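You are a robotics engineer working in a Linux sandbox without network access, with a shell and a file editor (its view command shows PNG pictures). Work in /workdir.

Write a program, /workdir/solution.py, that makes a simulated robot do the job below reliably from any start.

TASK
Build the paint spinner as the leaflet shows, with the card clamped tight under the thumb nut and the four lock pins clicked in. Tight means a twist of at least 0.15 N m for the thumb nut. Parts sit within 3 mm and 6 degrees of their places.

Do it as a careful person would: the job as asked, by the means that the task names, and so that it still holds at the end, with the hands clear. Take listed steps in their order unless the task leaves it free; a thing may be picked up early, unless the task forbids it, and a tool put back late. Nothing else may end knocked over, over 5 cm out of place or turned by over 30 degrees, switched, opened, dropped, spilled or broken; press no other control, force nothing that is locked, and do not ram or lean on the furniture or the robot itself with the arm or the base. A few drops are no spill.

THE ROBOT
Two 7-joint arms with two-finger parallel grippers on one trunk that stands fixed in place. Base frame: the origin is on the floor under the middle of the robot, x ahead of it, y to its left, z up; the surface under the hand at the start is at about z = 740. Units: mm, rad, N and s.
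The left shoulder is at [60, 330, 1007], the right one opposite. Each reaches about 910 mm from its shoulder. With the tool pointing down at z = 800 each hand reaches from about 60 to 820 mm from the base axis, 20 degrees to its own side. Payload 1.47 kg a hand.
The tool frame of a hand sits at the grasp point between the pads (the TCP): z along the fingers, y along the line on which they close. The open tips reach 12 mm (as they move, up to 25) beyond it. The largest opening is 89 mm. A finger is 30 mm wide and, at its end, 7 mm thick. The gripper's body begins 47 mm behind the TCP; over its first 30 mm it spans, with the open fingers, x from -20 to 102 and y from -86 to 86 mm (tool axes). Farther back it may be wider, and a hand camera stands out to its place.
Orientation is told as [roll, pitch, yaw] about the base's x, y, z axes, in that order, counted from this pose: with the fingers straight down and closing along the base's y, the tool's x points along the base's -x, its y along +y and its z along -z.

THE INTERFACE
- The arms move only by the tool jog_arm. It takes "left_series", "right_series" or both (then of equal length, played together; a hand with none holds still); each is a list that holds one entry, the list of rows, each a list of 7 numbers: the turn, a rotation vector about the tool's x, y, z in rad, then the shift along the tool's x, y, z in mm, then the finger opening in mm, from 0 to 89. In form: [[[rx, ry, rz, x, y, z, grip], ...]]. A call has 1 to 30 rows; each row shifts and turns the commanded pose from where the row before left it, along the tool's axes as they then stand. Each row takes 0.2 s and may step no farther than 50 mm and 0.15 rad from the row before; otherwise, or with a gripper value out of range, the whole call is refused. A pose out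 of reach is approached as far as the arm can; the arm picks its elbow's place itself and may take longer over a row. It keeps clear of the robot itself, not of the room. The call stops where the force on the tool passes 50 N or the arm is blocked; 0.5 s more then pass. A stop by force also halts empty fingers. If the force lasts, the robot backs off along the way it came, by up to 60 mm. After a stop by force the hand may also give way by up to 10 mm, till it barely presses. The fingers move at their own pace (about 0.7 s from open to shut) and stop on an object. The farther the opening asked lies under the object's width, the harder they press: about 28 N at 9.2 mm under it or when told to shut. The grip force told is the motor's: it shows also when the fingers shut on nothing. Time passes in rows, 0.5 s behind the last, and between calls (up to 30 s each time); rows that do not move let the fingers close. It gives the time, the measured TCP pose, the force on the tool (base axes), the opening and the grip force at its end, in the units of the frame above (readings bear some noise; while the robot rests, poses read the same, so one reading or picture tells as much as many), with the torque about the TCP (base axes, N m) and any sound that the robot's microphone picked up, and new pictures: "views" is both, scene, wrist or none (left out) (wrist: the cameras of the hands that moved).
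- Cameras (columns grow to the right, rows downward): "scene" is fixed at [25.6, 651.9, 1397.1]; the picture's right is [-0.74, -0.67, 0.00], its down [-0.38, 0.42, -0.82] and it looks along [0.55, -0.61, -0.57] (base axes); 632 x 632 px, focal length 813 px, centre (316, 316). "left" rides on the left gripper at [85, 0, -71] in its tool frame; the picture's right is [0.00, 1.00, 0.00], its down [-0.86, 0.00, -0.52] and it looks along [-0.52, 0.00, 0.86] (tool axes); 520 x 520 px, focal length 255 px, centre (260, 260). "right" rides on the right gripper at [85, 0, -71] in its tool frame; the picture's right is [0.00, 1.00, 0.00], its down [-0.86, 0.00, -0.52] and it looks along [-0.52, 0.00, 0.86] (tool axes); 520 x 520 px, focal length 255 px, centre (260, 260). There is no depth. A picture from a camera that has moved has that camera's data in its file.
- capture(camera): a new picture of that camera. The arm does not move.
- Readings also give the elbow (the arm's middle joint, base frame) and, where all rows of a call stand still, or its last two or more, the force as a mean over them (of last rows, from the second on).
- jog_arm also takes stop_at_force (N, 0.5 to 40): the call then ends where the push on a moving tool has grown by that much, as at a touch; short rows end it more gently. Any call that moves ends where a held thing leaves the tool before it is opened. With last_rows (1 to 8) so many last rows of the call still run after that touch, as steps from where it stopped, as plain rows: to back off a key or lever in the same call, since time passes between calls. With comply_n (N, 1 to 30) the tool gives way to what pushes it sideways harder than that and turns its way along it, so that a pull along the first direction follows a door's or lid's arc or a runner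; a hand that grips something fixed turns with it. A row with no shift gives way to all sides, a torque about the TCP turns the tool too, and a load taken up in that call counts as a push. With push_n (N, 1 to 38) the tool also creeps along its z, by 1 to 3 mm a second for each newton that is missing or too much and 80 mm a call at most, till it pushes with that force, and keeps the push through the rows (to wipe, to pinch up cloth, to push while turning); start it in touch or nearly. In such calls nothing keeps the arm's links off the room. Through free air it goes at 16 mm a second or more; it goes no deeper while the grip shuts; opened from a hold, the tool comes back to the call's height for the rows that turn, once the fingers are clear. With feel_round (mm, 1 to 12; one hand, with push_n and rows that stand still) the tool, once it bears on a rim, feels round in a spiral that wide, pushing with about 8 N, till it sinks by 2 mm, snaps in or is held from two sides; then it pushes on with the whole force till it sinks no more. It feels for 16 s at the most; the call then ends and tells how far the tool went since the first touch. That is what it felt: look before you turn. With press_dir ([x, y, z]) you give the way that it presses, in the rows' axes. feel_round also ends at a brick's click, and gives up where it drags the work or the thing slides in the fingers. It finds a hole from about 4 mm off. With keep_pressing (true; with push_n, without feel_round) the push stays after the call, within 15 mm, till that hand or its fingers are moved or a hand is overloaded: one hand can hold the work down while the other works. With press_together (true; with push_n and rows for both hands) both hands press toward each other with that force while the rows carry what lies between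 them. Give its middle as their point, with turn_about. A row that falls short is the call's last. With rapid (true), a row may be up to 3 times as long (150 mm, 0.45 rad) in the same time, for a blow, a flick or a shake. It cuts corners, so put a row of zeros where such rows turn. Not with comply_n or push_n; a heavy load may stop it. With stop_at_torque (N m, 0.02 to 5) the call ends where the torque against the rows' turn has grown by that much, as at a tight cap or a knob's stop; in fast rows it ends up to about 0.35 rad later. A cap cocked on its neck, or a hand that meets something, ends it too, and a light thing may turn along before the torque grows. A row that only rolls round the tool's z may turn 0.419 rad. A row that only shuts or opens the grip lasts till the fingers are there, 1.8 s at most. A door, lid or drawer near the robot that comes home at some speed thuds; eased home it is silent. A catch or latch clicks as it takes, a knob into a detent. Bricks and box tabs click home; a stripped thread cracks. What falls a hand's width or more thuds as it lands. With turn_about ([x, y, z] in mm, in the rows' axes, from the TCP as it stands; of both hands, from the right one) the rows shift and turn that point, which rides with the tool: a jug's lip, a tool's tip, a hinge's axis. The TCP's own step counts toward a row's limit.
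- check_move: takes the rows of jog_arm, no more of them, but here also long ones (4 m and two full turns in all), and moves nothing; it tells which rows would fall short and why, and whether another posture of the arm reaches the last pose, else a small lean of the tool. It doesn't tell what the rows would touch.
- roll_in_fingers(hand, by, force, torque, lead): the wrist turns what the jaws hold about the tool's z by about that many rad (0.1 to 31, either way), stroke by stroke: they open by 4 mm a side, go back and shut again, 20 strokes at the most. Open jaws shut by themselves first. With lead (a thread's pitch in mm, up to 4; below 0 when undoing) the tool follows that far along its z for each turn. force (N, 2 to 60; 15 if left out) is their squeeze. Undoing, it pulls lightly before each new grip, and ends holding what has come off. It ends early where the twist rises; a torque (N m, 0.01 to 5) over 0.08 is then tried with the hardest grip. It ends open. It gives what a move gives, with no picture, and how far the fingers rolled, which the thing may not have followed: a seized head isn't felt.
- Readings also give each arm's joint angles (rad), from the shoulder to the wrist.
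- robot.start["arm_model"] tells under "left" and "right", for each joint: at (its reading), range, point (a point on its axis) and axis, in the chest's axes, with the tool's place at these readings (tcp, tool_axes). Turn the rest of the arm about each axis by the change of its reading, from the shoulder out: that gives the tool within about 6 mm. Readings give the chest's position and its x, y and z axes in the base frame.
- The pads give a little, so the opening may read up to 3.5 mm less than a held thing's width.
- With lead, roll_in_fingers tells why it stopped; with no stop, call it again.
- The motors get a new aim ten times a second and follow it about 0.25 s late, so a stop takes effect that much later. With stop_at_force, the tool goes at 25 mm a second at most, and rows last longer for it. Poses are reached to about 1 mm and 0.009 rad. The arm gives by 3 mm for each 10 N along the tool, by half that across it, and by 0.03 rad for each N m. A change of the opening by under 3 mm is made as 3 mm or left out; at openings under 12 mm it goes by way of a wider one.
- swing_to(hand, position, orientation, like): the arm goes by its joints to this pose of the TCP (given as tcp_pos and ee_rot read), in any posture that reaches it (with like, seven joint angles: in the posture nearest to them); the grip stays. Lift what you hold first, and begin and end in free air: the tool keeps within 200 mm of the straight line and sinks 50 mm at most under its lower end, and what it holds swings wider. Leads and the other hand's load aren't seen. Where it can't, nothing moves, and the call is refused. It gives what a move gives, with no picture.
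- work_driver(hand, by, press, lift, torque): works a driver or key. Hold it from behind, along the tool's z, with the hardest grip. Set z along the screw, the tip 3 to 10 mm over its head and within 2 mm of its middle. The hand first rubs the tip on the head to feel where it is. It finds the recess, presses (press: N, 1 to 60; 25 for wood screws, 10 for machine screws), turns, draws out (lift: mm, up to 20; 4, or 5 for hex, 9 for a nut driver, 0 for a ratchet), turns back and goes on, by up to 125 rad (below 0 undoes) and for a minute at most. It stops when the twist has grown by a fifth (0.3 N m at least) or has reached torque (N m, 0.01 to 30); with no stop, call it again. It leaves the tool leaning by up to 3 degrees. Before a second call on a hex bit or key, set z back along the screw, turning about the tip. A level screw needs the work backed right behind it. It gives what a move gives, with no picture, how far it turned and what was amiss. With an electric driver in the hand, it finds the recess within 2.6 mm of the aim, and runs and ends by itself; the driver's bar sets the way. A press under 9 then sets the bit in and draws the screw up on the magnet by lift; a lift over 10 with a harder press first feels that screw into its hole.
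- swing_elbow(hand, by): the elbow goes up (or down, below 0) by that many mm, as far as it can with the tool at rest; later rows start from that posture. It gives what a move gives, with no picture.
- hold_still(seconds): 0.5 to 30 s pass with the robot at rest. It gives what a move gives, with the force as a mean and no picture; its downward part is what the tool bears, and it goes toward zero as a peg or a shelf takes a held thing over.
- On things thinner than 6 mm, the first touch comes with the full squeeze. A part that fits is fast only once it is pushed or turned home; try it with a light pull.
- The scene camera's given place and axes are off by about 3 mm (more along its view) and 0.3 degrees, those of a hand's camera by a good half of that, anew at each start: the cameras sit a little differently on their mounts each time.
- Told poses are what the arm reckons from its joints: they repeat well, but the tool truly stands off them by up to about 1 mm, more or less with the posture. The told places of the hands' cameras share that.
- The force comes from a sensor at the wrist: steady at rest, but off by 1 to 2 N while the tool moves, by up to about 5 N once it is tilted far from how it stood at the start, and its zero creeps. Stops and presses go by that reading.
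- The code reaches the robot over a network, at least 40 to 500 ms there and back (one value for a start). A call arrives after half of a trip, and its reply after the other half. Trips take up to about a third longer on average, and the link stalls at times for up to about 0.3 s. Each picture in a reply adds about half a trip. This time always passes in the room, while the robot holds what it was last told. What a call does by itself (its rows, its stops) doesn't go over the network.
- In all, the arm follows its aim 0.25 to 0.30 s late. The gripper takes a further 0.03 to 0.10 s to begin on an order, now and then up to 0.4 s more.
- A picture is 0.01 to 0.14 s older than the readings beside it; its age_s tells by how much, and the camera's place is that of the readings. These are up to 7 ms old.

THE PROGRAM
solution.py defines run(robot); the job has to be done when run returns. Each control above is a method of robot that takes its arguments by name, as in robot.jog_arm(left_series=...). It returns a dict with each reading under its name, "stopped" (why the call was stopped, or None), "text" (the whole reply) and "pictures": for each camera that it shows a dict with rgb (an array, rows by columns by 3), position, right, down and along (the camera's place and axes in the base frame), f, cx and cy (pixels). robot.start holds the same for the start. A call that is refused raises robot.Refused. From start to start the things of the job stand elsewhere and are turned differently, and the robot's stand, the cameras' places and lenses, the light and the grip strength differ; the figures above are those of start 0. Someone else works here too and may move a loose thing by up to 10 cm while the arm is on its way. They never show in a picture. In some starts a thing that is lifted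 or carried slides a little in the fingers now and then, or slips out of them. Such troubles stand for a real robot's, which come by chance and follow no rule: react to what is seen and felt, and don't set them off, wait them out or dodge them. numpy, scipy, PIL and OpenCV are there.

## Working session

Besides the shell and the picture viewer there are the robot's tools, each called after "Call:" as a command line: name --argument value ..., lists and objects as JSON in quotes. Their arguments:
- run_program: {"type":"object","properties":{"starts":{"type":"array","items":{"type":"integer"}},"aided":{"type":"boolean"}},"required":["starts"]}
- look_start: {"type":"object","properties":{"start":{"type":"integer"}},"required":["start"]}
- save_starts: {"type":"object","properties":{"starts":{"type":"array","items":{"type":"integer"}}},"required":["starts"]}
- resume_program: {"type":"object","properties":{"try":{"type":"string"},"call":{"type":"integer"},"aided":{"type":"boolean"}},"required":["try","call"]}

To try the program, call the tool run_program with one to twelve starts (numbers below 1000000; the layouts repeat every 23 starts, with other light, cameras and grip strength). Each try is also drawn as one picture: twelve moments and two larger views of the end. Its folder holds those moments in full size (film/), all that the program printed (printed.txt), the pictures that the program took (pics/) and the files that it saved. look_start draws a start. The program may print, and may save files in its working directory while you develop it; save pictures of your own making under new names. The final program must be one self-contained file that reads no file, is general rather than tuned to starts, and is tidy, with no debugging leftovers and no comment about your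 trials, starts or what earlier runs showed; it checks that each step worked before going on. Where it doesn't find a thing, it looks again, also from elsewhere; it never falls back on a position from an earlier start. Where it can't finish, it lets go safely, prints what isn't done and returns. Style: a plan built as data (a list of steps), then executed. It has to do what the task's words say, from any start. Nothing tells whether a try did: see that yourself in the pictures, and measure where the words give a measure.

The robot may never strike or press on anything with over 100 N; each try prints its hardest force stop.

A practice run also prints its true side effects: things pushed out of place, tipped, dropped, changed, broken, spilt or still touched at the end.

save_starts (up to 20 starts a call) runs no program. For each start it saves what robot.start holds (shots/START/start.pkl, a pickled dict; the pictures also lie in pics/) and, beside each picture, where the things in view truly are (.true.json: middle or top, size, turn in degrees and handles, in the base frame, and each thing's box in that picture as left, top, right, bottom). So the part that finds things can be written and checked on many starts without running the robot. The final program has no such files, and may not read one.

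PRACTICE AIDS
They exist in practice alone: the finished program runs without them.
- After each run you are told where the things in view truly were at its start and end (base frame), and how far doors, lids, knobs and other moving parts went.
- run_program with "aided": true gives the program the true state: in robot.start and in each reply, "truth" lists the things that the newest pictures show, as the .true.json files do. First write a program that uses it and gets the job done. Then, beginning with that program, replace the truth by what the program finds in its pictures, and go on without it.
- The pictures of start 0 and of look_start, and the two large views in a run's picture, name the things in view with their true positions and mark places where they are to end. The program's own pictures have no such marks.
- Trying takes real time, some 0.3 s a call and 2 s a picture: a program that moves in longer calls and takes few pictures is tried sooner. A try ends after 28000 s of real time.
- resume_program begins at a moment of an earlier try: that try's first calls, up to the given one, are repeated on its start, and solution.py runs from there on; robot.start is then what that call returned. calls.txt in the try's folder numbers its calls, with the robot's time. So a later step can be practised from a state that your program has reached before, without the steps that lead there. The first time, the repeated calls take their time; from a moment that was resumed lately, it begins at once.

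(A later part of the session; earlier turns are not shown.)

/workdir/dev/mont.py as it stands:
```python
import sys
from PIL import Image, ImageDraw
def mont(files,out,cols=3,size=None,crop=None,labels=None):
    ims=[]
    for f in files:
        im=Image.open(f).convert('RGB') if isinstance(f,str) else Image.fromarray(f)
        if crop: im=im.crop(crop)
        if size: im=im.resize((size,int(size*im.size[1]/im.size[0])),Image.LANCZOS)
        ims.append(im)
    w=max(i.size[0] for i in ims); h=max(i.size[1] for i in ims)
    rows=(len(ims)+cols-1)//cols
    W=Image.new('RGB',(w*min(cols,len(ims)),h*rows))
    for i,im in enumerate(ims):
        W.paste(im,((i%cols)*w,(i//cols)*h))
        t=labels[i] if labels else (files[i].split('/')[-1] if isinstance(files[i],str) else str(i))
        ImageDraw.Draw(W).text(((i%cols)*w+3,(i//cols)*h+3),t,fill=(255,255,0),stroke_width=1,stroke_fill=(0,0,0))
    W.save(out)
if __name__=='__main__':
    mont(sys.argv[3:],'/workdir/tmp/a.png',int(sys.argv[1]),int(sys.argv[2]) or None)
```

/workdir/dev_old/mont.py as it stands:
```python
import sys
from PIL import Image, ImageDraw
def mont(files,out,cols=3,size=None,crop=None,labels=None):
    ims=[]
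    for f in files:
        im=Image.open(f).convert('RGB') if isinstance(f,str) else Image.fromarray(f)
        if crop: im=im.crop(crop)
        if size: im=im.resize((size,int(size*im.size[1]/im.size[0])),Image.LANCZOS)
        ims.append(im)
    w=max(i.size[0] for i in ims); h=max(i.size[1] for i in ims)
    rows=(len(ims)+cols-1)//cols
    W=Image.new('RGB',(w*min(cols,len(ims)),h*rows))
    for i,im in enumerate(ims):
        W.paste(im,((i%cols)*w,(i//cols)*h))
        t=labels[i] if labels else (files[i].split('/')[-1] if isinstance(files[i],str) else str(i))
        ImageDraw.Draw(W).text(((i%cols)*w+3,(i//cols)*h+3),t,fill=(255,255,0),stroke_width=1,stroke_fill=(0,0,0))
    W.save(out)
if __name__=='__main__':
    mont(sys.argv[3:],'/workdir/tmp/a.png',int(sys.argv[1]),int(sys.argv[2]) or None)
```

```bash
cd /workdir && sed -n 365,440p runs/020_start13/trace.txt | cut -c1-210; echo; sed -n 102,175p runs/019_start0/trace.txt | cut -c1-200
```

```text
== STEP 4 put the bearing on the spindle (call 429)
   430 582s l seat>take>travel p[475.9 143.9 819.7] w34.1 F[ 0.  -0.1  0. ] T[ 0.    0.   -0.01] 
   431 583s l seat>take>travel p[476.2 143.4 795. ] w34.1 F[ 0.2  0.1 -0.2] T[-0.03  0.   -0.02] 
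  look #10 call 433 left q[ 0.39  0.24  0.03  2.3  -0.02  0.6  -0.09]
     fit measure bearing p[474.9  143.31 740.  ] moved [-0.31  0.11  0.  ] turned 0.0 tilt 0.0 q0.96 err [-0.1 -0.7  0. ] tilt0
     fit measure bearing p[474.92 143.3  740.  ] moved [0.54 0.26 0.  ] turned 0.0 tilt 0.0 q0.96 err [-0.1 -0.7  0. ] tilt0
   434 585s l seat>take>settle p[475.7 143.7 794.6] w34.1 F[ 0.1  0.  -0.1] T[-0.01  0.   -0.01] 
   435 586s l seat>take>settle p[474.3 143.1 794.8] w34.1 F[0.2 0.2 0. ] T[-0.04  0.01 -0.01] 
   436 587s l seat>take>settle p[475.6 142.6 794.5] w34.1 F[ 0.   0.1 -0.1] T[-0.03 -0.02 -0.02] 
   437 588s l seat>take>settle p[474.6 144.  795.7] w34.1 F[ 0.1  0.1 -0.2] T[-0.03 -0.01 -0.01] 
   438 589s l seat>take>settle p[475.4 142.8 794.8] w34.1 F[ 0.   0.1 -0.1] T[-0.03 -0.02 -0.01] 
   439 590s l seat>take>settle p[474.7 143.9 794.4] w34.1 F[-0.1  0.  -0.1] T[-0.02 -0.02 -0.01] 
   440 592s l _run_module_as_main>seat>take p[475.4 143.6 767.1] w34.1 F[ 0.1  0.1 -0.1] T[-0.03  0.   -0.01] 
   441 593s l seat>take>settle p[475.1 143.6 767. ] w34.1 F[ 0.1  0.1 -0.2] T[-0.03 -0.01 -0.01] 
   442 594s l seat>take>settle p[475.4 143.5 767.1] w34.1 F[ 0.1  0.  -0.3] T[-0.02 -0.01 -0.01] 
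   443 595s l seat>take>settle p[475.3 143.5 767.1] w34.1 F[ 0.1  0.1 -0.1] T[-0.03  0.   -0.01] 
   444 596s l seat>take>set_grip p[475.1 143.5 767.1] w24.1 F[ 0.1  0.  -0.1] T[-0.02 -0.02 -0.01] 
   445 597s l seat>take>shift p[475.1 143.5 788.7] w24.1 F[ 0.2  0.  -0.4] T[-0.01  0.01 -0.01] 
   446 600s l _run_module_as_main>seat>travel p[637.    4.6 867.9] w24.1 F[ 0.3 -0.1 -0.3] T[-0.01  0.   -0.01] 
  look #11 call 448 left q[ 0.48  0.76  0.05  1.23 -0.04  1.15  0.05]
     fit check_load bearing p[635.97   4.99 840.59] moved [-0.84  0.46 -0.21] turned 0.0 tilt 0.4 q0.47 err [-1.1 -0.  -0.4] tilt0
     fit follow_spinner tub p[635.66   5.45 762.  ] moved [-0.29  0.27  0.  ] turned 0.1 tilt 0.0 q0.69 err [0.7 0.4 0. ] tilt0 dyaw -0.1
   449 603s l _run_module_as_main>seat>travel p[638.    4.4 867.9] w24.1 F[-0.1  0.1 -0.5] T[-0.03 -0.02 -0.01] 
   450 604s l _run_module_as_main>seat p[638.7   4.4 831.4] w24.1 F[ 0.1  0.2 -0.2] T[-0.05 -0.01 -0.01] 
  look #12 call 452 left q[ 0.48  0.81  0.05  1.26 -0.05  1.07  0.05]
     fit check_load bearing p[637.55   4.71 804.42] moved [-0.02  0.02  0.43] turned 0.0 tilt 0.4 q0.71 err [-0.5 -0.3  0.4] tilt0
   453 607s l seat>_lower>settle p[639.6   4.3 826. ] w24.1 F[ 0.1  0.  -0.5] T[-0.03 -0.01 -0.01] 
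   454 608s l seat>_lower>settle p[639.6   4.2 825.9] w24.1 F[ 0.1  0.1 -0.4] T[-0.04 -0.01 -0.01] 
   455 609s l seat>_lower>settle p[639.5   3.1 825.7] w24.1 F[ 0.1  0.2 -0.4] T[-0.05 -0.01 -0.01] 
   456 610s l seat>_lower>settle p[638.6   4.5 825.3] w24.1 F[ 0.2  0.1 -0.4] T[-0.04  0.01 -0.01] 
   457 611s l seat>_lower>settle p[639.5   3.2 826.7] w24.1 F[ 0.1 -0.1 -0.4] T[ 0.    0.   -0.01] 
   458 612s l seat>_lower>settle p[639.5   4.1 825.2] w24.1 F[ 0.1  0.  -0.5] T[-0.02 -0.01 -0.01] 
   460 617s l seat>_lower>shift p[640.6   3.2 817.4] w23.7 F[-0.2 -0.1  0.1] T[-0.04 -0.01  0.  ] stopped in row 15 (left hand): F; 
   461 618s l _run_module_as_main>seat>_lower p[640.7   3.4 825.9] w23.7 F[ 0.   0.1 -0.4] T[-0.02 -0.01 -0.01] 
   462 619s l seat>_lower>settle p[636.9   5.4 826. ] w23.7 F[-0.2  0.1 -0.6] T[-0.03 -0.04 -0.01] 
   464 624s l seat>_lower>shift p[637.7   4.2 816.1] w23.7 F[ 0.4 -0.8  0.6] T[-0.06 -0.04  0.  ] stopped in row 15 (left hand): F; 
   465 625s l _run_module_as_main>seat>_lower p[637.6   4.5 825.8] w23.7 F[ 0.   0.1 -0.6] T[-0.03 -0.02 -0.01] 
   466 626s l seat>_lower>settle p[638.9   5.4 825.5] w23.7 F[ 0.   0.  -0.6] T[-0.01 -0.02 -0.01] 
   467 627s l seat>_lower>settle p[638.1   6.8 826.1] w23.7 F[ 0.1  0.1 -0.6] T[-0.04 -0.01 -0.01] 
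   468 628s l seat>_lower>settle p[639.    5.5 825.7] w23.7 F[ 0.2  0.1 -0.1] T[-0.02  0.01 -0.01] 
   469 629s l seat>_lower>settle p[639.    5.6 825.8] w23.7 F[ 0.   0.  -0.3] T[-0.01 -0.01 -0.01] 
   470 630s l seat>_lower>settle p[638.9   5.7 825.6] w23.7 F[ 0.1  0.  -0.4] T[-0.01  0.   -0.01] 
   471 631s l seat>_lower>settle p[639.1   5.7 825.7] w23.7 F[ 0.   0.1 -0.3] T[-0.03 -0.02  0.  ] 
   473 636s l seat>_lower>shift p[637.5   4.  816.1] w23.7 F[ 0.9 -0.8  0.3] T[-0.04 -0.01 -0.01] stopped in row 14 (left hand): F; 
   474 638s l _run_module_as_main>seat>_lower p[637.2   4.4 825.4] w23.7 F[ 0.2  0.1 -0.5] T[-0.03  0.02 -0.01] 
   475 638s l seat>_lower>settle p[637.    3.4 825.1] w23.7 F[ 0.3  0.1 -0.5] T[-0.03  0.03 -0.01] 
   477 643s l seat>_lower>shift p[637.7   3.5 815.9] w23.7 F[ 0.3  0.2 -0.3] T[-0.01 -0.01  0.  ] stopped in row 15 (left hand): F; 
   478 645s l _run_module_as_main>seat>_lower p[637.6   3.4 826.9] w23.7 F[ 0.1  0.  -0.5] T[-0.01 -0.01 -0.02] 
   479 646s l seat>_lower>settle p[639.7   7.4 826.7] w23.7 F[ 0.   0.  -0.3] T[-0.01 -0.02 -0.01] 
   481 651s l seat>_lower>shift p[639.6   3.9 816.4] w23.7 F[ 0.5 -0.5  0.9] T[-0.02  0.03 -0.01] stopped in row 15 (left hand): F; 
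   482 652s l _run_module_as_main>seat>_lower p[640.    4.2 826.4] w23.7 F[ 0.2  0.  -0.5] T[-0.02  0.01 -0.01] 
   483 653s l seat>_lower>settle p[640.1   4.1 826.6] w23.7 F[ 0.2  0.2 -0.6] T[-0.04  0.02 -0.01] 
   484 654s l seat>_lower>settle p[638.5   3.5 825.1] w23.7 F[ 0.1 -0.1 -0.5] T[-0.01  0.   -0.01] 
   485 655s l seat>_lower>settle p[639.9   4.2 826.5] w23.7 F[ 0.   0.  -0.5] T[-0.03 -0.02 -0.01] 
   486 656s l seat>_lower>settle p[639.8   4.1 826.3] w23.7 F[ 0.   0.1 -0.5] T[-0.04 -0.01 -0.01] 
   487 657s l seat>_lower>settle p[638.8   3.2 825.7] w23.7 F[ 0.2  0.1 -0.4] T[-0.03  0.02 -0.01] 
   488 658s l seat>_lower>settle p[639.7   4.5 824.9] w23.7 F[ 0.   0.1 -0.3] T[-0.03 -0.01 -0.01] 
   490 662s l _run_module_as_main>seat>_lower p[639.6   3.4 816.2] w23.7 F[-0.3 -0.2  0.1] T[-0.07 -0.02  0.  ] stopped in row 10 (left hand): F; 
      push [-0.3 -1.3  0. ] way [ 0.54 -0.12  0.  ] h 15.630521291151354
   492 664s l _run_module_as_main>seat>_lower p[640.    4.7 817.6] w23.7 F[ 0.  -1.2  0. ] T[-0.04 -0.01 -0.01] 
   493 666s l _run_module_as_main>seat>_lower p[640.3   3.6 816.3] w23.7 F[ 0.  -0.4  0.4] T[-0.07  0.   -0.01] stopped in row 4 (left hand): F; 
      push [-0.3 -0.1  0. ] way [0.21 0.15 0.  ] h 15.53052129115133
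   495 668s l _run_module_as_main>seat>_lower p[640.2   4.6 817.7] w23.7 F[-0.2 -0.5  0. ] T[-0.05  0.   -0.01] 
   496 669s l _run_module_as_main>seat>_lower p[640.8   3.9 816.7] w23.7 F[-0.1 -0.1  0.4] T[-0.05  0.   -0.01] stopped in row 4 (left hand): F; 
      push [-0.1 -2.   0. ] way [ 0.19 -0.06  0.  ] h 16.130521291151354
   498 671s l _run_module_as_main>seat>_lower p[640.9   4.3 817.1] w23.7 F[-0.2 -0.9  0.5] T[-0.07  0.01 -0.01] 
   499 673s l _run_module_as_main>seat>_lower p[641.1   3.9 816.7] w23.7 F[-0.2 -0.1  0.6] T[-0.06  0.   -0.01] stopped in row 5 (left hand): F; 
      push [-0.3 -1.9  0. ] way [-0.12  0.11  0.  ] h 16.03052129115133
   501 675s l _run_module_as_main>seat>_lower p[640.3   4.7 817.6] w23.7 F[ 0.2 -1.1  1.1] T[-0.07 -0.02 -0.01] 
   502 677s l _run_module_as_main>seat>_lower p[640.5   4.2 816.5] w23.7 F[ 0.4 -0.5  0.5] T[-0.06  0.03 -0.01] stopped in row 4 (left hand): F; 
      push [-0.2 -2.3  0. ] way [-0.36 -0.06  0.  ] h 15.830521291151399
   504 679s l _run_module_as_main>seat>_lower p[640.    4.7 817.4] w23.7 F[-0.1 -0.9  0.6] T[-0.07  0.01 -0.01] 
   505 680s l _run_module_as_main>seat>_lower p[640.1   5.5 826.1] w23.7 F[ 0.1  0.  -0.4] T[-0.01  0.   -0.01] 
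   506 681s l seat>_lower>settle p[636.9   6.2 826.2] w23.7 F[ 0.1  0.1 -0.5] T[-0.03  0.01 -0.02] 
   507 682s l seat>_lower>settle p[636.6   5.  825.8] w23.7 F[ 0.2  0.  -0.4] T[-0.03  0.02 -0.01] 
   509 685s l _run_module_as_main>seat>_lower p[637.4   4.3 818.8] w23.7 F[ 3.6 -2.  -1.9] T[-0.08 -0.11 -0.01] stopped in row 7 (left hand): F; 

== STEP 4 put the bearing on the spindle (call 80)
   81 108s l take>park>travel p[500.5 420.6 961. ] w14.8 F[ 0.  -0.1 -0.5] T[ 0.02 -0.03  0.  ] 
   82 112s r seat>take>travel p[591.6 -89.3 794.5] w33.6 F[-0.4  0.2  0.2] T[-0.03 -0.07  0.01] 
  look #12 call 84 right q[ 0.66  0.61 -0.27  1.74  0.21  0.82 -1.03]
     fit measure bearing p[594.33 -88.88 740.  ] moved [2.5  0.58 0.  ] turned 0.0 tilt 0.0 q0.97 err [ 0.3 -0.9  0. ] tilt0
     fit measure bearing p[594.33 -88.88 740.  ] moved [-0.03 -0.17  0.  ] turned 0.0 tilt 0.0 q0.97 err [ 0.3 -0.9  0. ] tilt0
   85 114s r seat>take>settle p[593.6 -89.  794.7] w33.6 F[-0.8  0.3 -0.3] T[-0.05 -0.11  0.01] 
   86 115s r seat>take>settle p[595.  -89.3 794.6] w33.6 F[-0.7  0.5  0. ] T[-0.09 -0.1   0.01] 
   87 116s r _run_module_as_main>seat>take p[594.  -88.3 766.3] w33.6 F[-0.5  0.3 -0.1] T[-0.05 -0.07  0.01] 
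   88 117s r seat>take>settle p[594.1 -88.4 766.6] w33.6 F[-0.9  0.2  0. ] T[-0.02 -0.12  0.01] 
   89 118s r seat>take>set_grip p[594.1 -88.4 766.6] w24.0 F[-0.5  0.3  0. ] T[-0.05 -0.06  0.01] 
   90 120s r seat>take>shift p[594.1 -88.4 788.6] w24.0 F[-0.8  0.3 -0.3] T[-0.04 -0.11  0.  ] 
   91 122s r _run_module_as_main>seat>travel p[598.7  81.8 867.4] w24.0 F[-0.5  0.3 -0.3] T[-0.04 -0.07  0.  ] 
  look #13 call 93 right q[ 0.83  0.87 -0.31  1.08  0.25  1.23 -0.26]
     fit check_load bearing p[598.18  80.69 840.75] moved [-0.31 -0.28  0.15] turned 0.0 tilt 0.2 q0.55 err [ 0.2 -1.3 -0.2] tilt0
     fit follow_spinner tub p[600.77  80.03 762.  ] moved [ 1.34 -0.41  0.  ] turned 0.0 tilt 0.0 q0.68 err [ 0.8 -1.   0. ] tilt0 dyaw -0.0
   94 125s r _run_module_as_main>seat>travel p[600.   81.5 866.8] w24.0 F[-1.2  0.4 -0.5] T[-0.05 -0.18  0.  ] 
   95 126s r _run_module_as_main>seat p[600.5  81.6 829.6] w24.0 F[-0.8  0.4 -0.5] T[-0.06 -0.11  0.  ] 
  look #14 call 97 right q[ 0.83  0.91 -0.3   1.11  0.26  1.15 -0.27]
     fit check_load bearing p[600.59  80.75 803.85] moved [0.21 0.26 0.2 ] turned 0.0 tilt 0.2 q0.70 err [ 0.6 -1.2 -0.2] tilt0
   98 128s r seat>lower_in>settle p[600.3  81.2 824.8] w24.0 F[-0.4 -0.3 -0.1] T[ 0.03 -0.06  0.01] 
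   99 129s r seat>lower_in>settle p[600.1  81.3 824.7] w24.0 F[-0.4  0.  -0.3] T[ 0.   -0.06  0.  ] 
   100 130s r seat>lower_in>settle p[601.   80.7 825.8] w24.0 F[-0.7  0.  -0.3] T[-0.01 -0.11  0.  ] 
   101 130s r seat>lower_in>settle p[601.2  80.6 824.7] w24.0 F[-0.7  0.  -0.1] T[-0.01 -0.09  0.02] 
   102 131s r seat>lower_in>settle p[600.3  81.5 825. ] w24.0 F[-0.8  0.1 -0.4] T[-0.03 -0.09  0.01] 
   103 132s r seat>lower_in>settle p[600.8  81.3 825.8] w24.0 F[-0.8  0.3  0.2] T[-0.05 -0.13  0.01] 
   104 134s r seat>lower_in>shift p[600.4  81.1 821.6] w24.0 F[-0.6 -0.2 -0.1] T[-0.07 -0.06  0.02] stopped in row 5 (right hand): F; 
   105 134s r seat>lower_in>shift p[601.2  80.7 825.2] w24.0 F[-0.5  0.1 -0.4] T[-0.03 -0.07  0.01] 
   106 135s r seat>lower_in>settle p[601.5  80.8 825.7] w24.0 F[-0.5  0.1 -0.7] T[-0.03 -0.08  0.  ] 
   107 136s r seat>lower_in>settle p[601.4  81.7 825.1] w24.0 F[-0.4  0.6  0. ] T[-0.1  -0.06  0.01] 
   108 138s r seat>lower_in>shift p[601.3  81.4 821.7] w24.0 F[-0.8 -0.5 -0.2] T[ 0.   -0.09  0.02] stopped in row 5 (right hand): F; 
   109 138s r seat>lower_in>shift p[601.4  81.6 825.1] w24.0 F[-0.8 -0.1 -0.5] T[ 0.01 -0.13  0.01] 
   110 139s r seat>lower_in>settle p[599.9  80.5 825.4] w24.0 F[-0.5  0.1 -0.7] T[-0.03 -0.05  0.  ] 
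   111 140s r seat>lower_in>settle p[600.2  80.  825.4] w24.0 F[-0.4  0.1 -0.4] T[-0.03 -0.06  0.01] 
   112 141s r seat>lower_in>settle p[600.3  80.2 825.8] w24.0 F[-0.6  0.  -0.3] T[-0.01 -0.09  0.01] 
   113 142s r seat>lower_in>settle p[599.8  80.8 824.6] w24.0 F[-0.9  0.2 -0.1] T[-0.04 -0.12  0.01] 
   114 142s r seat>lower_in>settle p[600.8  79.8 824.5] w24.0 F[-0.7  0.1 -0.4] T[-0.03 -0.11  0.  ] 
   115 143s r seat>lower_in>settle p[600.   80.4 825.6] w24.0 F[-0.3  0.1  0.1] T[-0.01 -0.03  0.01] 
   116 146s r seat>lower_in>shift p[600.   80.2 811.1] w24.0 F[ 0.1  0.6 -0.7] T[-0.08 -0.11  0.01] stopped in row 11 (right hand): F; 
   117 147s r seat>lower_in>shift p[599.9  80.3 814.5] w24.0 F[ 1.3 -1.  -1. ] T[-0.04 -0.11  0.  ] 
   118 148s r seat>lower_in>settle p[598.6  81.6 825.8] w24.0 F[-0.4  0.2 -0.8] T[-0.05 -0.07  0.  ] 
   119 148s r seat>lower_in>settle p[600.5  81.6 825.1] w24.0 F[-0.4  0.3  0.4] T[-0.04 -0.05  0.01] 
   120 149s r seat>lower_in>settle p[600.   81.8 826.3] w24.0 F[-0.6  0.1 -0.3] T[-0.03 -0.09  0.01] 
   121 150s r seat>lower_in>settle p[600.   81.7 824.7] w24.0 F[-0.7  0.2 -0.5] T[-0.03 -0.09  0.  ] 
   122 151s r seat>lower_in>shift p[600.5  81.1 821.5] w24.0 F[-0.7 -0.3 -0.1] T[-0.06 -0.11  0.01] stopped in row 5 (right hand): F; 
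   123 152s r seat>lower_in>shift p[600.3  81.4 824.7] w24.0 F[-0.6  0.1 -0.3] T[-0.03 -0.08  0.  ] 
   124 153s r seat>lower_in>settle p[600.3  80.  824.8] w24.0 F[-0.8  0.1 -0.1] T[-0.03 -0.12  0.01] 
   125 154s r seat>lower_in>settle p[601.2  80.5 825.2] w24.0 F[-0.5  0.1  0. ] T[-0.03 -0.06  0.  ] 
   126 155s r seat>lower_in>settle p[601.2  80.3 825.9] w24.0 F[-0.5  0.  -0.3] T[ 0.   -0.07  0.01] 
   127 155s r seat>lower_in>settle p[602.   79.6 825. ] w24.0 F[-0.6  0.1 -0.3] T[-0.02 -0.1   0.01] 
   128 156s r seat>lower_in>settle p[601.2  80.8 825.8] w24.0 F[ 0.   0.3 -0.2] T[-0.06  0.    0.01] 
   129 157s r seat>lower_in>settle p[601.4  80.1 825.1] w24.0 F[-0.8  0.3 -0.7] T[-0.05 -0.11  0.  ] 
   130 159s r seat>lower_in>shift p[601.1  80.  820.3] w24.0 F[-0.6  0.1 -0.2] T[ 0.01 -0.07  0.01] stopped in row 6 (right hand): F; 
   131 160s r seat>lower_in>shift p[601.5  79.8 823.7] w24.0 F[-0.5  0.  -0.1] T[-0.01 -0.07  0.  ] 
   132 160s r seat>lower_in>settle p[602.1  82.1 825.6] w24.0 F[-0.7  0.  -0.1] T[ 0.   -0.09  0.01] 
   133 161s r seat>lower_in>settle p[603.   82.6 825.4] w24.0 F[-0.7  0.1 -0.4] T[-0.03 -0.1   0.01] 
   134 162s r seat>lower_in>settle p[601.5  82.6 825.7] w24.0 F[-0.8  0.2 -0.2] T[-0.03 -0.11  0.01] 
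   135 163s r seat>lower_in>settle p[601.9  82.2 825.4] w24.0 F[-0.4  0.2  0. ] T[-0.03 -0.05  0.  ] 
   136 164s r seat>lower_in>settle p[601.6  82.7 825.5] w24.0 F[-0.8  0.3 -0.2] T[-0.05 -0.11  0.  ] 
   137 164s r seat>lower_in>settle p[602.4  81.8 825. ] w24.0 F[-0.4  0.2 -0.2] T[-0.03 -0.06  0.  ] 
   138 166s r seat>lower_in>shift p[602.6  82.  821.8] w24.0 F[-0.9  0.1  0.5] T[-0.03 -0.11  0.01] stopped in row 4 (right hand): F; 
   139 167s r seat>lower_in>shift p[602.7  81.6 825. ] w24.0 F[-0.5  0.1 -0.2] T[-0.03 -0.07  0.  ] 
   140 167s r seat>lower_in>settle p[598.   79.8 825.3] w24.0 F[-0.1  0.  -0.3] T[-0.02  0.    0.  ] 
   141 168s r seat>lower_in>settle p[600.   79.5 825.3] w24.0 F[-0.7  0.2 -0.3] T[-0.03 -0.1   0.  ] 
   142 169s r seat>lower_in>settle p[598.7  79.2 825.4] w24.0 F[-0.6  0.1  0. ] T[-0.03 -0.08  0.  ] 
   143 170s r seat>lower_in>settle p[600.   79.3 825.1] w24.0 F[-0.5  0.3 -0.3] T[-0.03 -0.07  0.01] 
   144 171s r seat>lower_in>settle p[598.5  79.8 825.3] w24.0 F[-0.8  0.4 -0.3] T[-0.05 -0.1   0.01] 
   145 171s r seat>lower_in>settle p[599.4  79.  825.1] w24.0 F[-0.6  0.5  0.2] T[-0.07 -0.08  0.  ] 
   146 176s r seat>lower_in>shift p[599.7  79.4 799.9] w23.6 F[-0.2  0.4  0.6] T[-0.06 -0.02  0.01] stopped in row 19 (right hand): F; 
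   147 177s r seat>let_go>set_grip p[599.7  79.4 799.9] w33.6 F[-0.3  0.3  0.1] T[-0.04 -0.04  0.02] 
   148 178s r seat>let_go>shift p[599.9  78.7 844.9] w33.6 F[-0.5  0.2  0. ] T[-0.03 -0.06  0.  ] 
  look #15 call 150 right q[ 0.81  0.87 -0.27  1.13  0.22  1.16 -0.26]
     fit follow_spinner tub p[600.68  80.07 762.  ] moved [-0.09  0.04  0.  ] turned 0.0 tilt 0.0 q0.63 err [ 0.7 -0.9  0. ] tilt0 dyaw -0.0
== end 4 ok=True call 150 t=180 real 80
```

View /workdir/runs/020_start13/film.png

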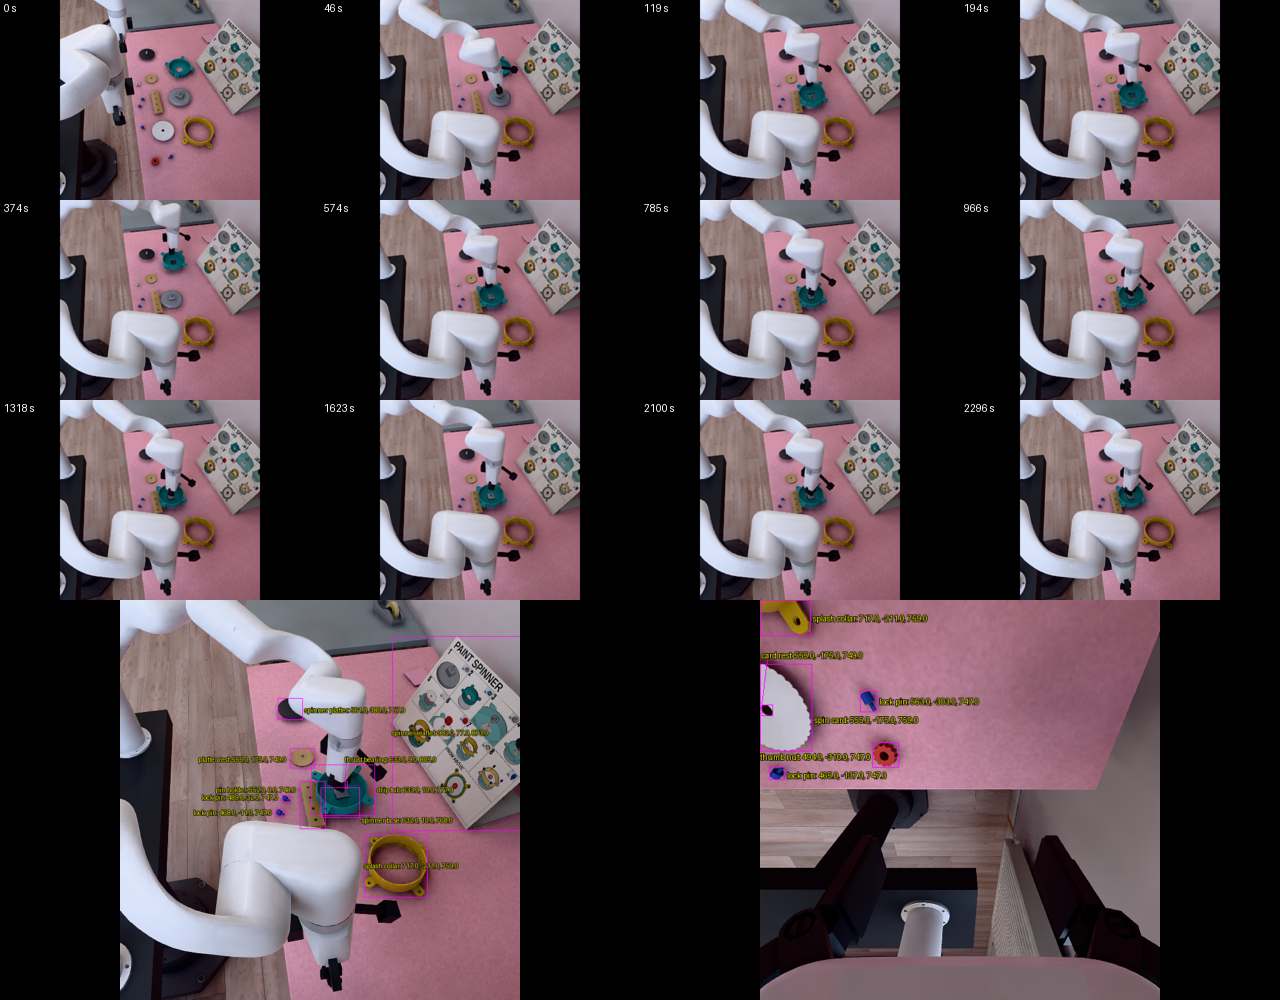

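```bash
cd /workdir && sed -n 540,615p runs/020_start13/trace.txt | cut -c1-150; python3 dev/ov.py 020_start13 3 420 11:full 12:full 12
```

```text
   612 819s l _lower>lower_in>settle p[638.7   5.5 826.4] w23.7 F[ 0.   0.2 -0.4] T[-0.05 -0.02 -0.02] 
   613 822s l _lower>lower_in>shift p[638.6   4.6 816. ] w23.7 F[-0.2 -0.4  0.3] T[-0.05 -0.02  0.  ] stopped in row 10 (left hand): F; 
   614 822s l _lower>lower_in>shift p[638.7   5.  819.1] w23.7 F[ 0.   0.3 -0.4] T[-0.06 -0.02 -0.01] 
   615 823s l _lower>lower_in>settle p[636.7   4.7 825. ] w23.7 F[-0.2  0.3 -0.7] T[-0.05 -0.04 -0.01] 
   616 824s l _lower>lower_in>settle p[638.2   3.1 826.6] w23.7 F[ 0.   0.2 -0.5] T[-0.04 -0.03 -0.01] 
   617 825s l _lower>lower_in>settle p[637.5   4.4 825.9] w23.7 F[ 0.   0.1 -0.2] T[-0.04 -0.01 -0.01] 
   618 826s l _lower>lower_in>settle p[637.3   3.1 825.8] w23.7 F[ 0.   0.3 -0.2] T[-0.06 -0.02 -0.01] 
   619 827s l _lower>lower_in>settle p[637.6   3.6 826.2] w23.7 F[ 0.1  0.2 -0.1] T[-0.05 -0.01 -0.01] 
   620 828s l _lower>lower_in>settle p[637.4   3.7 826.1] w23.7 F[-0.1  0.1 -0.3] T[-0.02 -0.04 -0.01] 
   621 831s l _lower>lower_in>shift p[638.5   3.9 815.7] w23.7 F[0.2 0.4 0.4] T[-0.04 -0.01 -0.01] stopped in row 10 (left hand): F; 
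   622 832s l _lower>lower_in>shift p[638.2   4.  818.5] w23.7 F[ 0.   0.2 -0.3] T[-0.04 -0.02 -0.01] 
   623 833s l _lower>lower_in>settle p[639.    3.7 826.5] w23.7 F[ 0.1  0.2 -0.2] T[-0.04  0.   -0.01] 
   624 834s l _lower>lower_in>settle p[640.    3.4 825.1] w23.7 F[ 0.   0.  -0.3] T[-0.02 -0.02 -0.01] 
   625 835s l _lower>lower_in>settle p[639.9   3.4 826.1] w23.7 F[ 0.   0.2 -0.3] T[-0.04 -0.02 -0.01] 
   626 836s l _lower>lower_in>settle p[640.    3.7 825.9] w23.7 F[-0.1  0.2 -0.3] T[-0.04 -0.03 -0.01] 
   627 837s l _lower>lower_in>settle p[639.    3.9 826.3] w23.7 F[ 0.   0.2 -0.2] T[-0.04 -0.03 -0.01] 
   628 838s l _lower>lower_in>settle p[639.8   3.5 825.7] w23.7 F[ 0.1  0.1 -0.2] T[-0.02 -0.01 -0.01] 
   629 840s l _lower>lower_in>shift p[639.6   3.4 815.6] w23.7 F[-0.1 -0.1  0.2] T[-0.06  0.   -0.01] stopped in row 9 (left hand): F; 
   630 841s l _lower>lower_in>shift p[639.5   3.3 818.6] w23.7 F[ 0.   0.  -0.4] T[-0.02 -0.01 -0.01] 
   631 842s l _lower>lower_in>settle p[636.3   4.7 825.4] w23.7 F[-0.1  0.1 -0.2] T[-0.03 -0.04 -0.01] 
   632 843s l _lower>lower_in>settle p[636.5   6.2 826.3] w23.7 F[ 0.   0.1 -0.2] T[-0.02 -0.02 -0.01] 
   633 844s l _lower>lower_in>settle p[635.9   5.3 826.2] w23.7 F[-0.1  0.2 -0.3] T[-0.04 -0.03 -0.01] 
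   634 845s l _lower>lower_in>settle p[636.2   5.4 826.3] w23.7 F[-0.1  0.1 -0.3] T[-0.03 -0.03 -0.01] 
   635 846s l _lower>lower_in>settle p[636.8   6.  825.2] w23.7 F[-0.2  0.3 -0.2] T[-0.06 -0.05 -0.01] 
   636 847s l _lower>lower_in>settle p[636.3   5.1 826.1] w23.7 F[-0.1  0.2 -0.4] T[-0.05 -0.03 -0.01] 
   637 849s l _lower>lower_in>shift p[636.8   4.7 817.6] w23.7 F[ 1.  -0.5 -0.7] T[-0.07 -0.05 -0.01] stopped in row 7 (left hand): F; 
   638 850s l _lower>lower_in>shift p[636.2   5.9 821.8] w23.7 F[-0.1  0.2 -0.1] T[-0.05 -0.03 -0.01] 
   639 851s l _lower>lower_in>settle p[638.5   6.5 827.1] w23.7 F[-0.2  0.1 -0.3] T[-0.04 -0.05 -0.02] 
   640 852s l _lower>lower_in>settle p[639.1   4.7 826.2] w23.7 F[ 0.1  0.1 -0.3] T[-0.02  0.   -0.01] 
   641 853s l _lower>lower_in>settle p[639.2   4.8 826.1] w23.7 F[ 0.1  0.1 -0.4] T[-0.02 -0.01 -0.01] 
   642 854s l _lower>lower_in>settle p[639.2   4.7 826.2] w23.7 F[ 0.   0.  -0.3] T[-0.03 -0.02 -0.01] 
   643 857s l _lower>lower_in>shift p[639.7   4.1 815.7] w23.7 F[-0.1 -0.3  0.4] T[-0.05 -0.01  0.  ] stopped in row 10 (left hand): F; 
   644 858s l _lower>lower_in>shift p[639.9   5.  819.2] w23.7 F[ 0.1  0.2 -0.3] T[-0.04 -0.01 -0.01] 
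   645 859s l _lower>lower_in>settle p[636.2   4.6 825.8] w23.7 F[ 0.   0.1 -0.3] T[-0.03 -0.02 -0.01] 
   646 860s l _lower>lower_in>settle p[636.5   4.7 825.7] w23.7 F[ 0.   0.1 -0.5] T[-0.03 -0.02 -0.01] 
   647 861s l _lower>lower_in>settle p[636.5   4.7 825.9] w23.7 F[ 0.   0.2 -0.4] T[-0.05 -0.02 -0.01] 
   648 862s l _lower>lower_in>settle p[637.    3.6 825.9] w23.7 F[ 0.   0.3 -0.3] T[-0.06 -0.01 -0.01] 
   649 863s l _lower>lower_in>settle p[637.    4.4 826.4] w23.7 F[ 0.3  0.2 -0.1] T[-0.03  0.03 -0.01] 
   650 864s l _lower>lower_in>settle p[636.4   4.1 826.2] w23.7 F[-0.3  0.  -0.3] T[ 0.   -0.06 -0.02] 
   651 866s l _lower>lower_in>shift p[636.9   4.7 815.2] w23.7 F[0.1 0.5 0.3] T[-0.03 -0.02 -0.02] stopped in row 10 (left hand): F; 
   652 867s l _lower>lower_in>shift p[636.6   3.4 818.5] w23.7 F[ 0.3  0.1 -0.4] T[-0.04 -0.03 -0.02] 
   653 868s l _lower>lower_in>settle p[637.5   2.5 825.9] w23.7 F[ 0.2  0.1 -0.4] T[-0.03  0.01 -0.01] 
   654 869s l _lower>lower_in>settle p[638.8   2.1 826.2] w23.7 F[ 0.   0.2 -0.3] T[-0.05 -0.02 -0.02] 
   655 870s l _lower>lower_in>settle p[638.6   4.1 825.6] w23.7 F[ 0.1  0.1 -0.4] T[-0.03 -0.02 -0.01] 
   656 871s l _lower>lower_in>settle p[638.5   3.6 825.8] w23.7 F[ 0.2  0.4 -0.4] T[-0.07  0.02 -0.01] 
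   657 872s l _lower>lower_in>settle p[638.6   2.2 826.1] w23.7 F[ 0.1  0.1 -0.5] T[-0.03  0.   -0.01] 
   658 873s l _lower>lower_in>settle p[638.3   3.8 825.8] w23.7 F[-0.1  0.3 -0.3] T[-0.05 -0.02 -0.01] 
   659 876s l _lower>lower_in>shift p[638.6   3.9 815.2] w23.7 F[0.2 0.4 0.3] T[-0.04 -0.01 -0.01] stopped in row 10 (left hand): F; 
   660 877s l _lower>lower_in>shift p[638.1   2.8 818.4] w23.7 F[-0.2  0.3 -0.6] T[-0.06 -0.05 -0.01] 
   661 878s l _lower>lower_in>settle p[637.    5.4 826.4] w23.7 F[ 0.1  0.1 -0.4] T[-0.03  0.   -0.01] 
   662 879s l _lower>lower_in>settle p[636.9   5.1 825.3] w23.7 F[ 0.1  0.3 -0.4] T[-0.06 -0.02  0.  ] 
   663 880s l _lower>lower_in>settle p[637.7   6.2 826.3] w23.7 F[-0.1  0.2 -0.4] T[-0.04 -0.04  0.  ] 
   664 881s l _lower>lower_in>settle p[637.9   6.4 825.8] w23.7 F[ 0.   0.3 -0.3] T[-0.05 -0.02 -0.01] 
   665 882s l _lower>lower_in>settle p[638.    5.5 825.9] w23.7 F[ 0.1  0.3 -0.3] T[-0.06 -0.01 -0.01] 
   666 883s l _lower>lower_in>settle p[637.2   6.1 825.7] w23.7 F[ 0.   0.1 -0.5] T[-0.04 -0.03 -0.01] 
   667 886s l _lower>lower_in>shift p[637.7   4.9 815.7] w23.7 F[-0.3 -0.2  0.6] T[-0.04  0.   -0.01] stopped in row 10 (left hand): F; 
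   668 887s l _lower>lower_in>shift p[637.6   5.9 818.3] w23.7 F[ 0.1 -0.9 -0.7] T[-0.08 -0.02 -0.01] 
   669 888s l _lower>lower_in>settle p[640.7   4.2 826. ] w23.7 F[ 0.1  0.4 -0.5] T[-0.07  0.   -0.01] 
   670 889s l _lower>lower_in>settle p[640.2   3.3 825.9] w23.7 F[ 0.   0.4 -0.4] T[-0.08 -0.02 -0.01] 
   671 890s l _lower>lower_in>settle p[640.1   3.5 825.8] w23.7 F[ 0.1  0.4 -0.3] T[-0.08  0.   -0.01] 
   672 891s l _lower>lower_in>settle p[641.4   3.3 825.7] w23.7 F[ 0.2  0.2 -0.4] T[-0.05  0.   -0.01] 
   673 892s l _lower>lower_in>settle p[640.1   2.4 825.6] w23.7 F[-0.2  0.5 -0.2] T[-0.09 -0.04  0.  ] 
   674 892s l _lower>lower_in>settle p[641.1   2.5 825.8] w23.7 F[ 0.1  0.2 -0.3] T[-0.05 -0.01 -0.01] 
   675 895s l _lower>lower_in>shift p[641.8   2.5 814.8] w23.7 F[0.  0.  0.6] T[-0.02 -0.02 -0.01] stopped in row 11 (left hand): F; 
   676 896s l _lower>lower_in>shift p[640.8   3.9 817.9] w23.7 F[ 0.1  0.  -0.4] T[-0.02 -0.01 -0.01] 
   677 898s l _lower>lower_in>settle p[634.3   6.9 825.8] w23.7 F[ 0.2  0.2 -0.2] T[-0.05  0.01 -0.01] 
   678 898s l _lower>lower_in>settle p[635.3   5.3 825.6] w23.7 F[ 0.   0.2 -0.4] T[-0.05 -0.03  0.  ] 
   679 899s l _lower>lower_in>settle p[635.2   6.6 826.7] w23.7 F[ 0.1  0.3 -0.3] T[-0.06  0.   -0.01] 
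   680 900s l _lower>lower_in>settle p[634.9   5.5 825.2] w23.7 F[-0.2  0.5 -0.2] T[-0.1  -0.05  0.  ] 
   681 901s l _lower>lower_in>settle p[635.1   5.5 826. ] w23.7 F[ 0.1  0.3 -0.4] T[-0.05  0.   -0.01] 
   682 902s l _lower>lower_in>settle p[635.6   6.4 825.7] w23.7 F[ 0.   0.2 -0.5] T[-0.05 -0.02 -0.01] 
   683 904s l _lower>lower_in>shift p[636.8   5.7 820.6] w23.7 F[ 2.7 -1.   0.5] T[-0.08 -0.08  0.  ] stopped in row 7 (left hand): F; 
   684 906s l _lower>lower_in>shift p[635.9   7.2 823.6] w23.7 F[ 0.   0.2 -0.2] T[-0.05 -0.02 -0.01] 
!! put the bearing on the spindle: the bearing does not go in
   685 909s l put_aside>set_down>travel p[676.8 197.3 847.5] w23.7 F[-0.1  0.4 -0.3] T[-0.08 -0.03 -0.01] 
   686 911s l put_aside>set_down>travel p[678.  198.3 798.4] w23.7 F[ 0.   0.3 -0.3] T[-0.06 -0.02 -0.01] 
```

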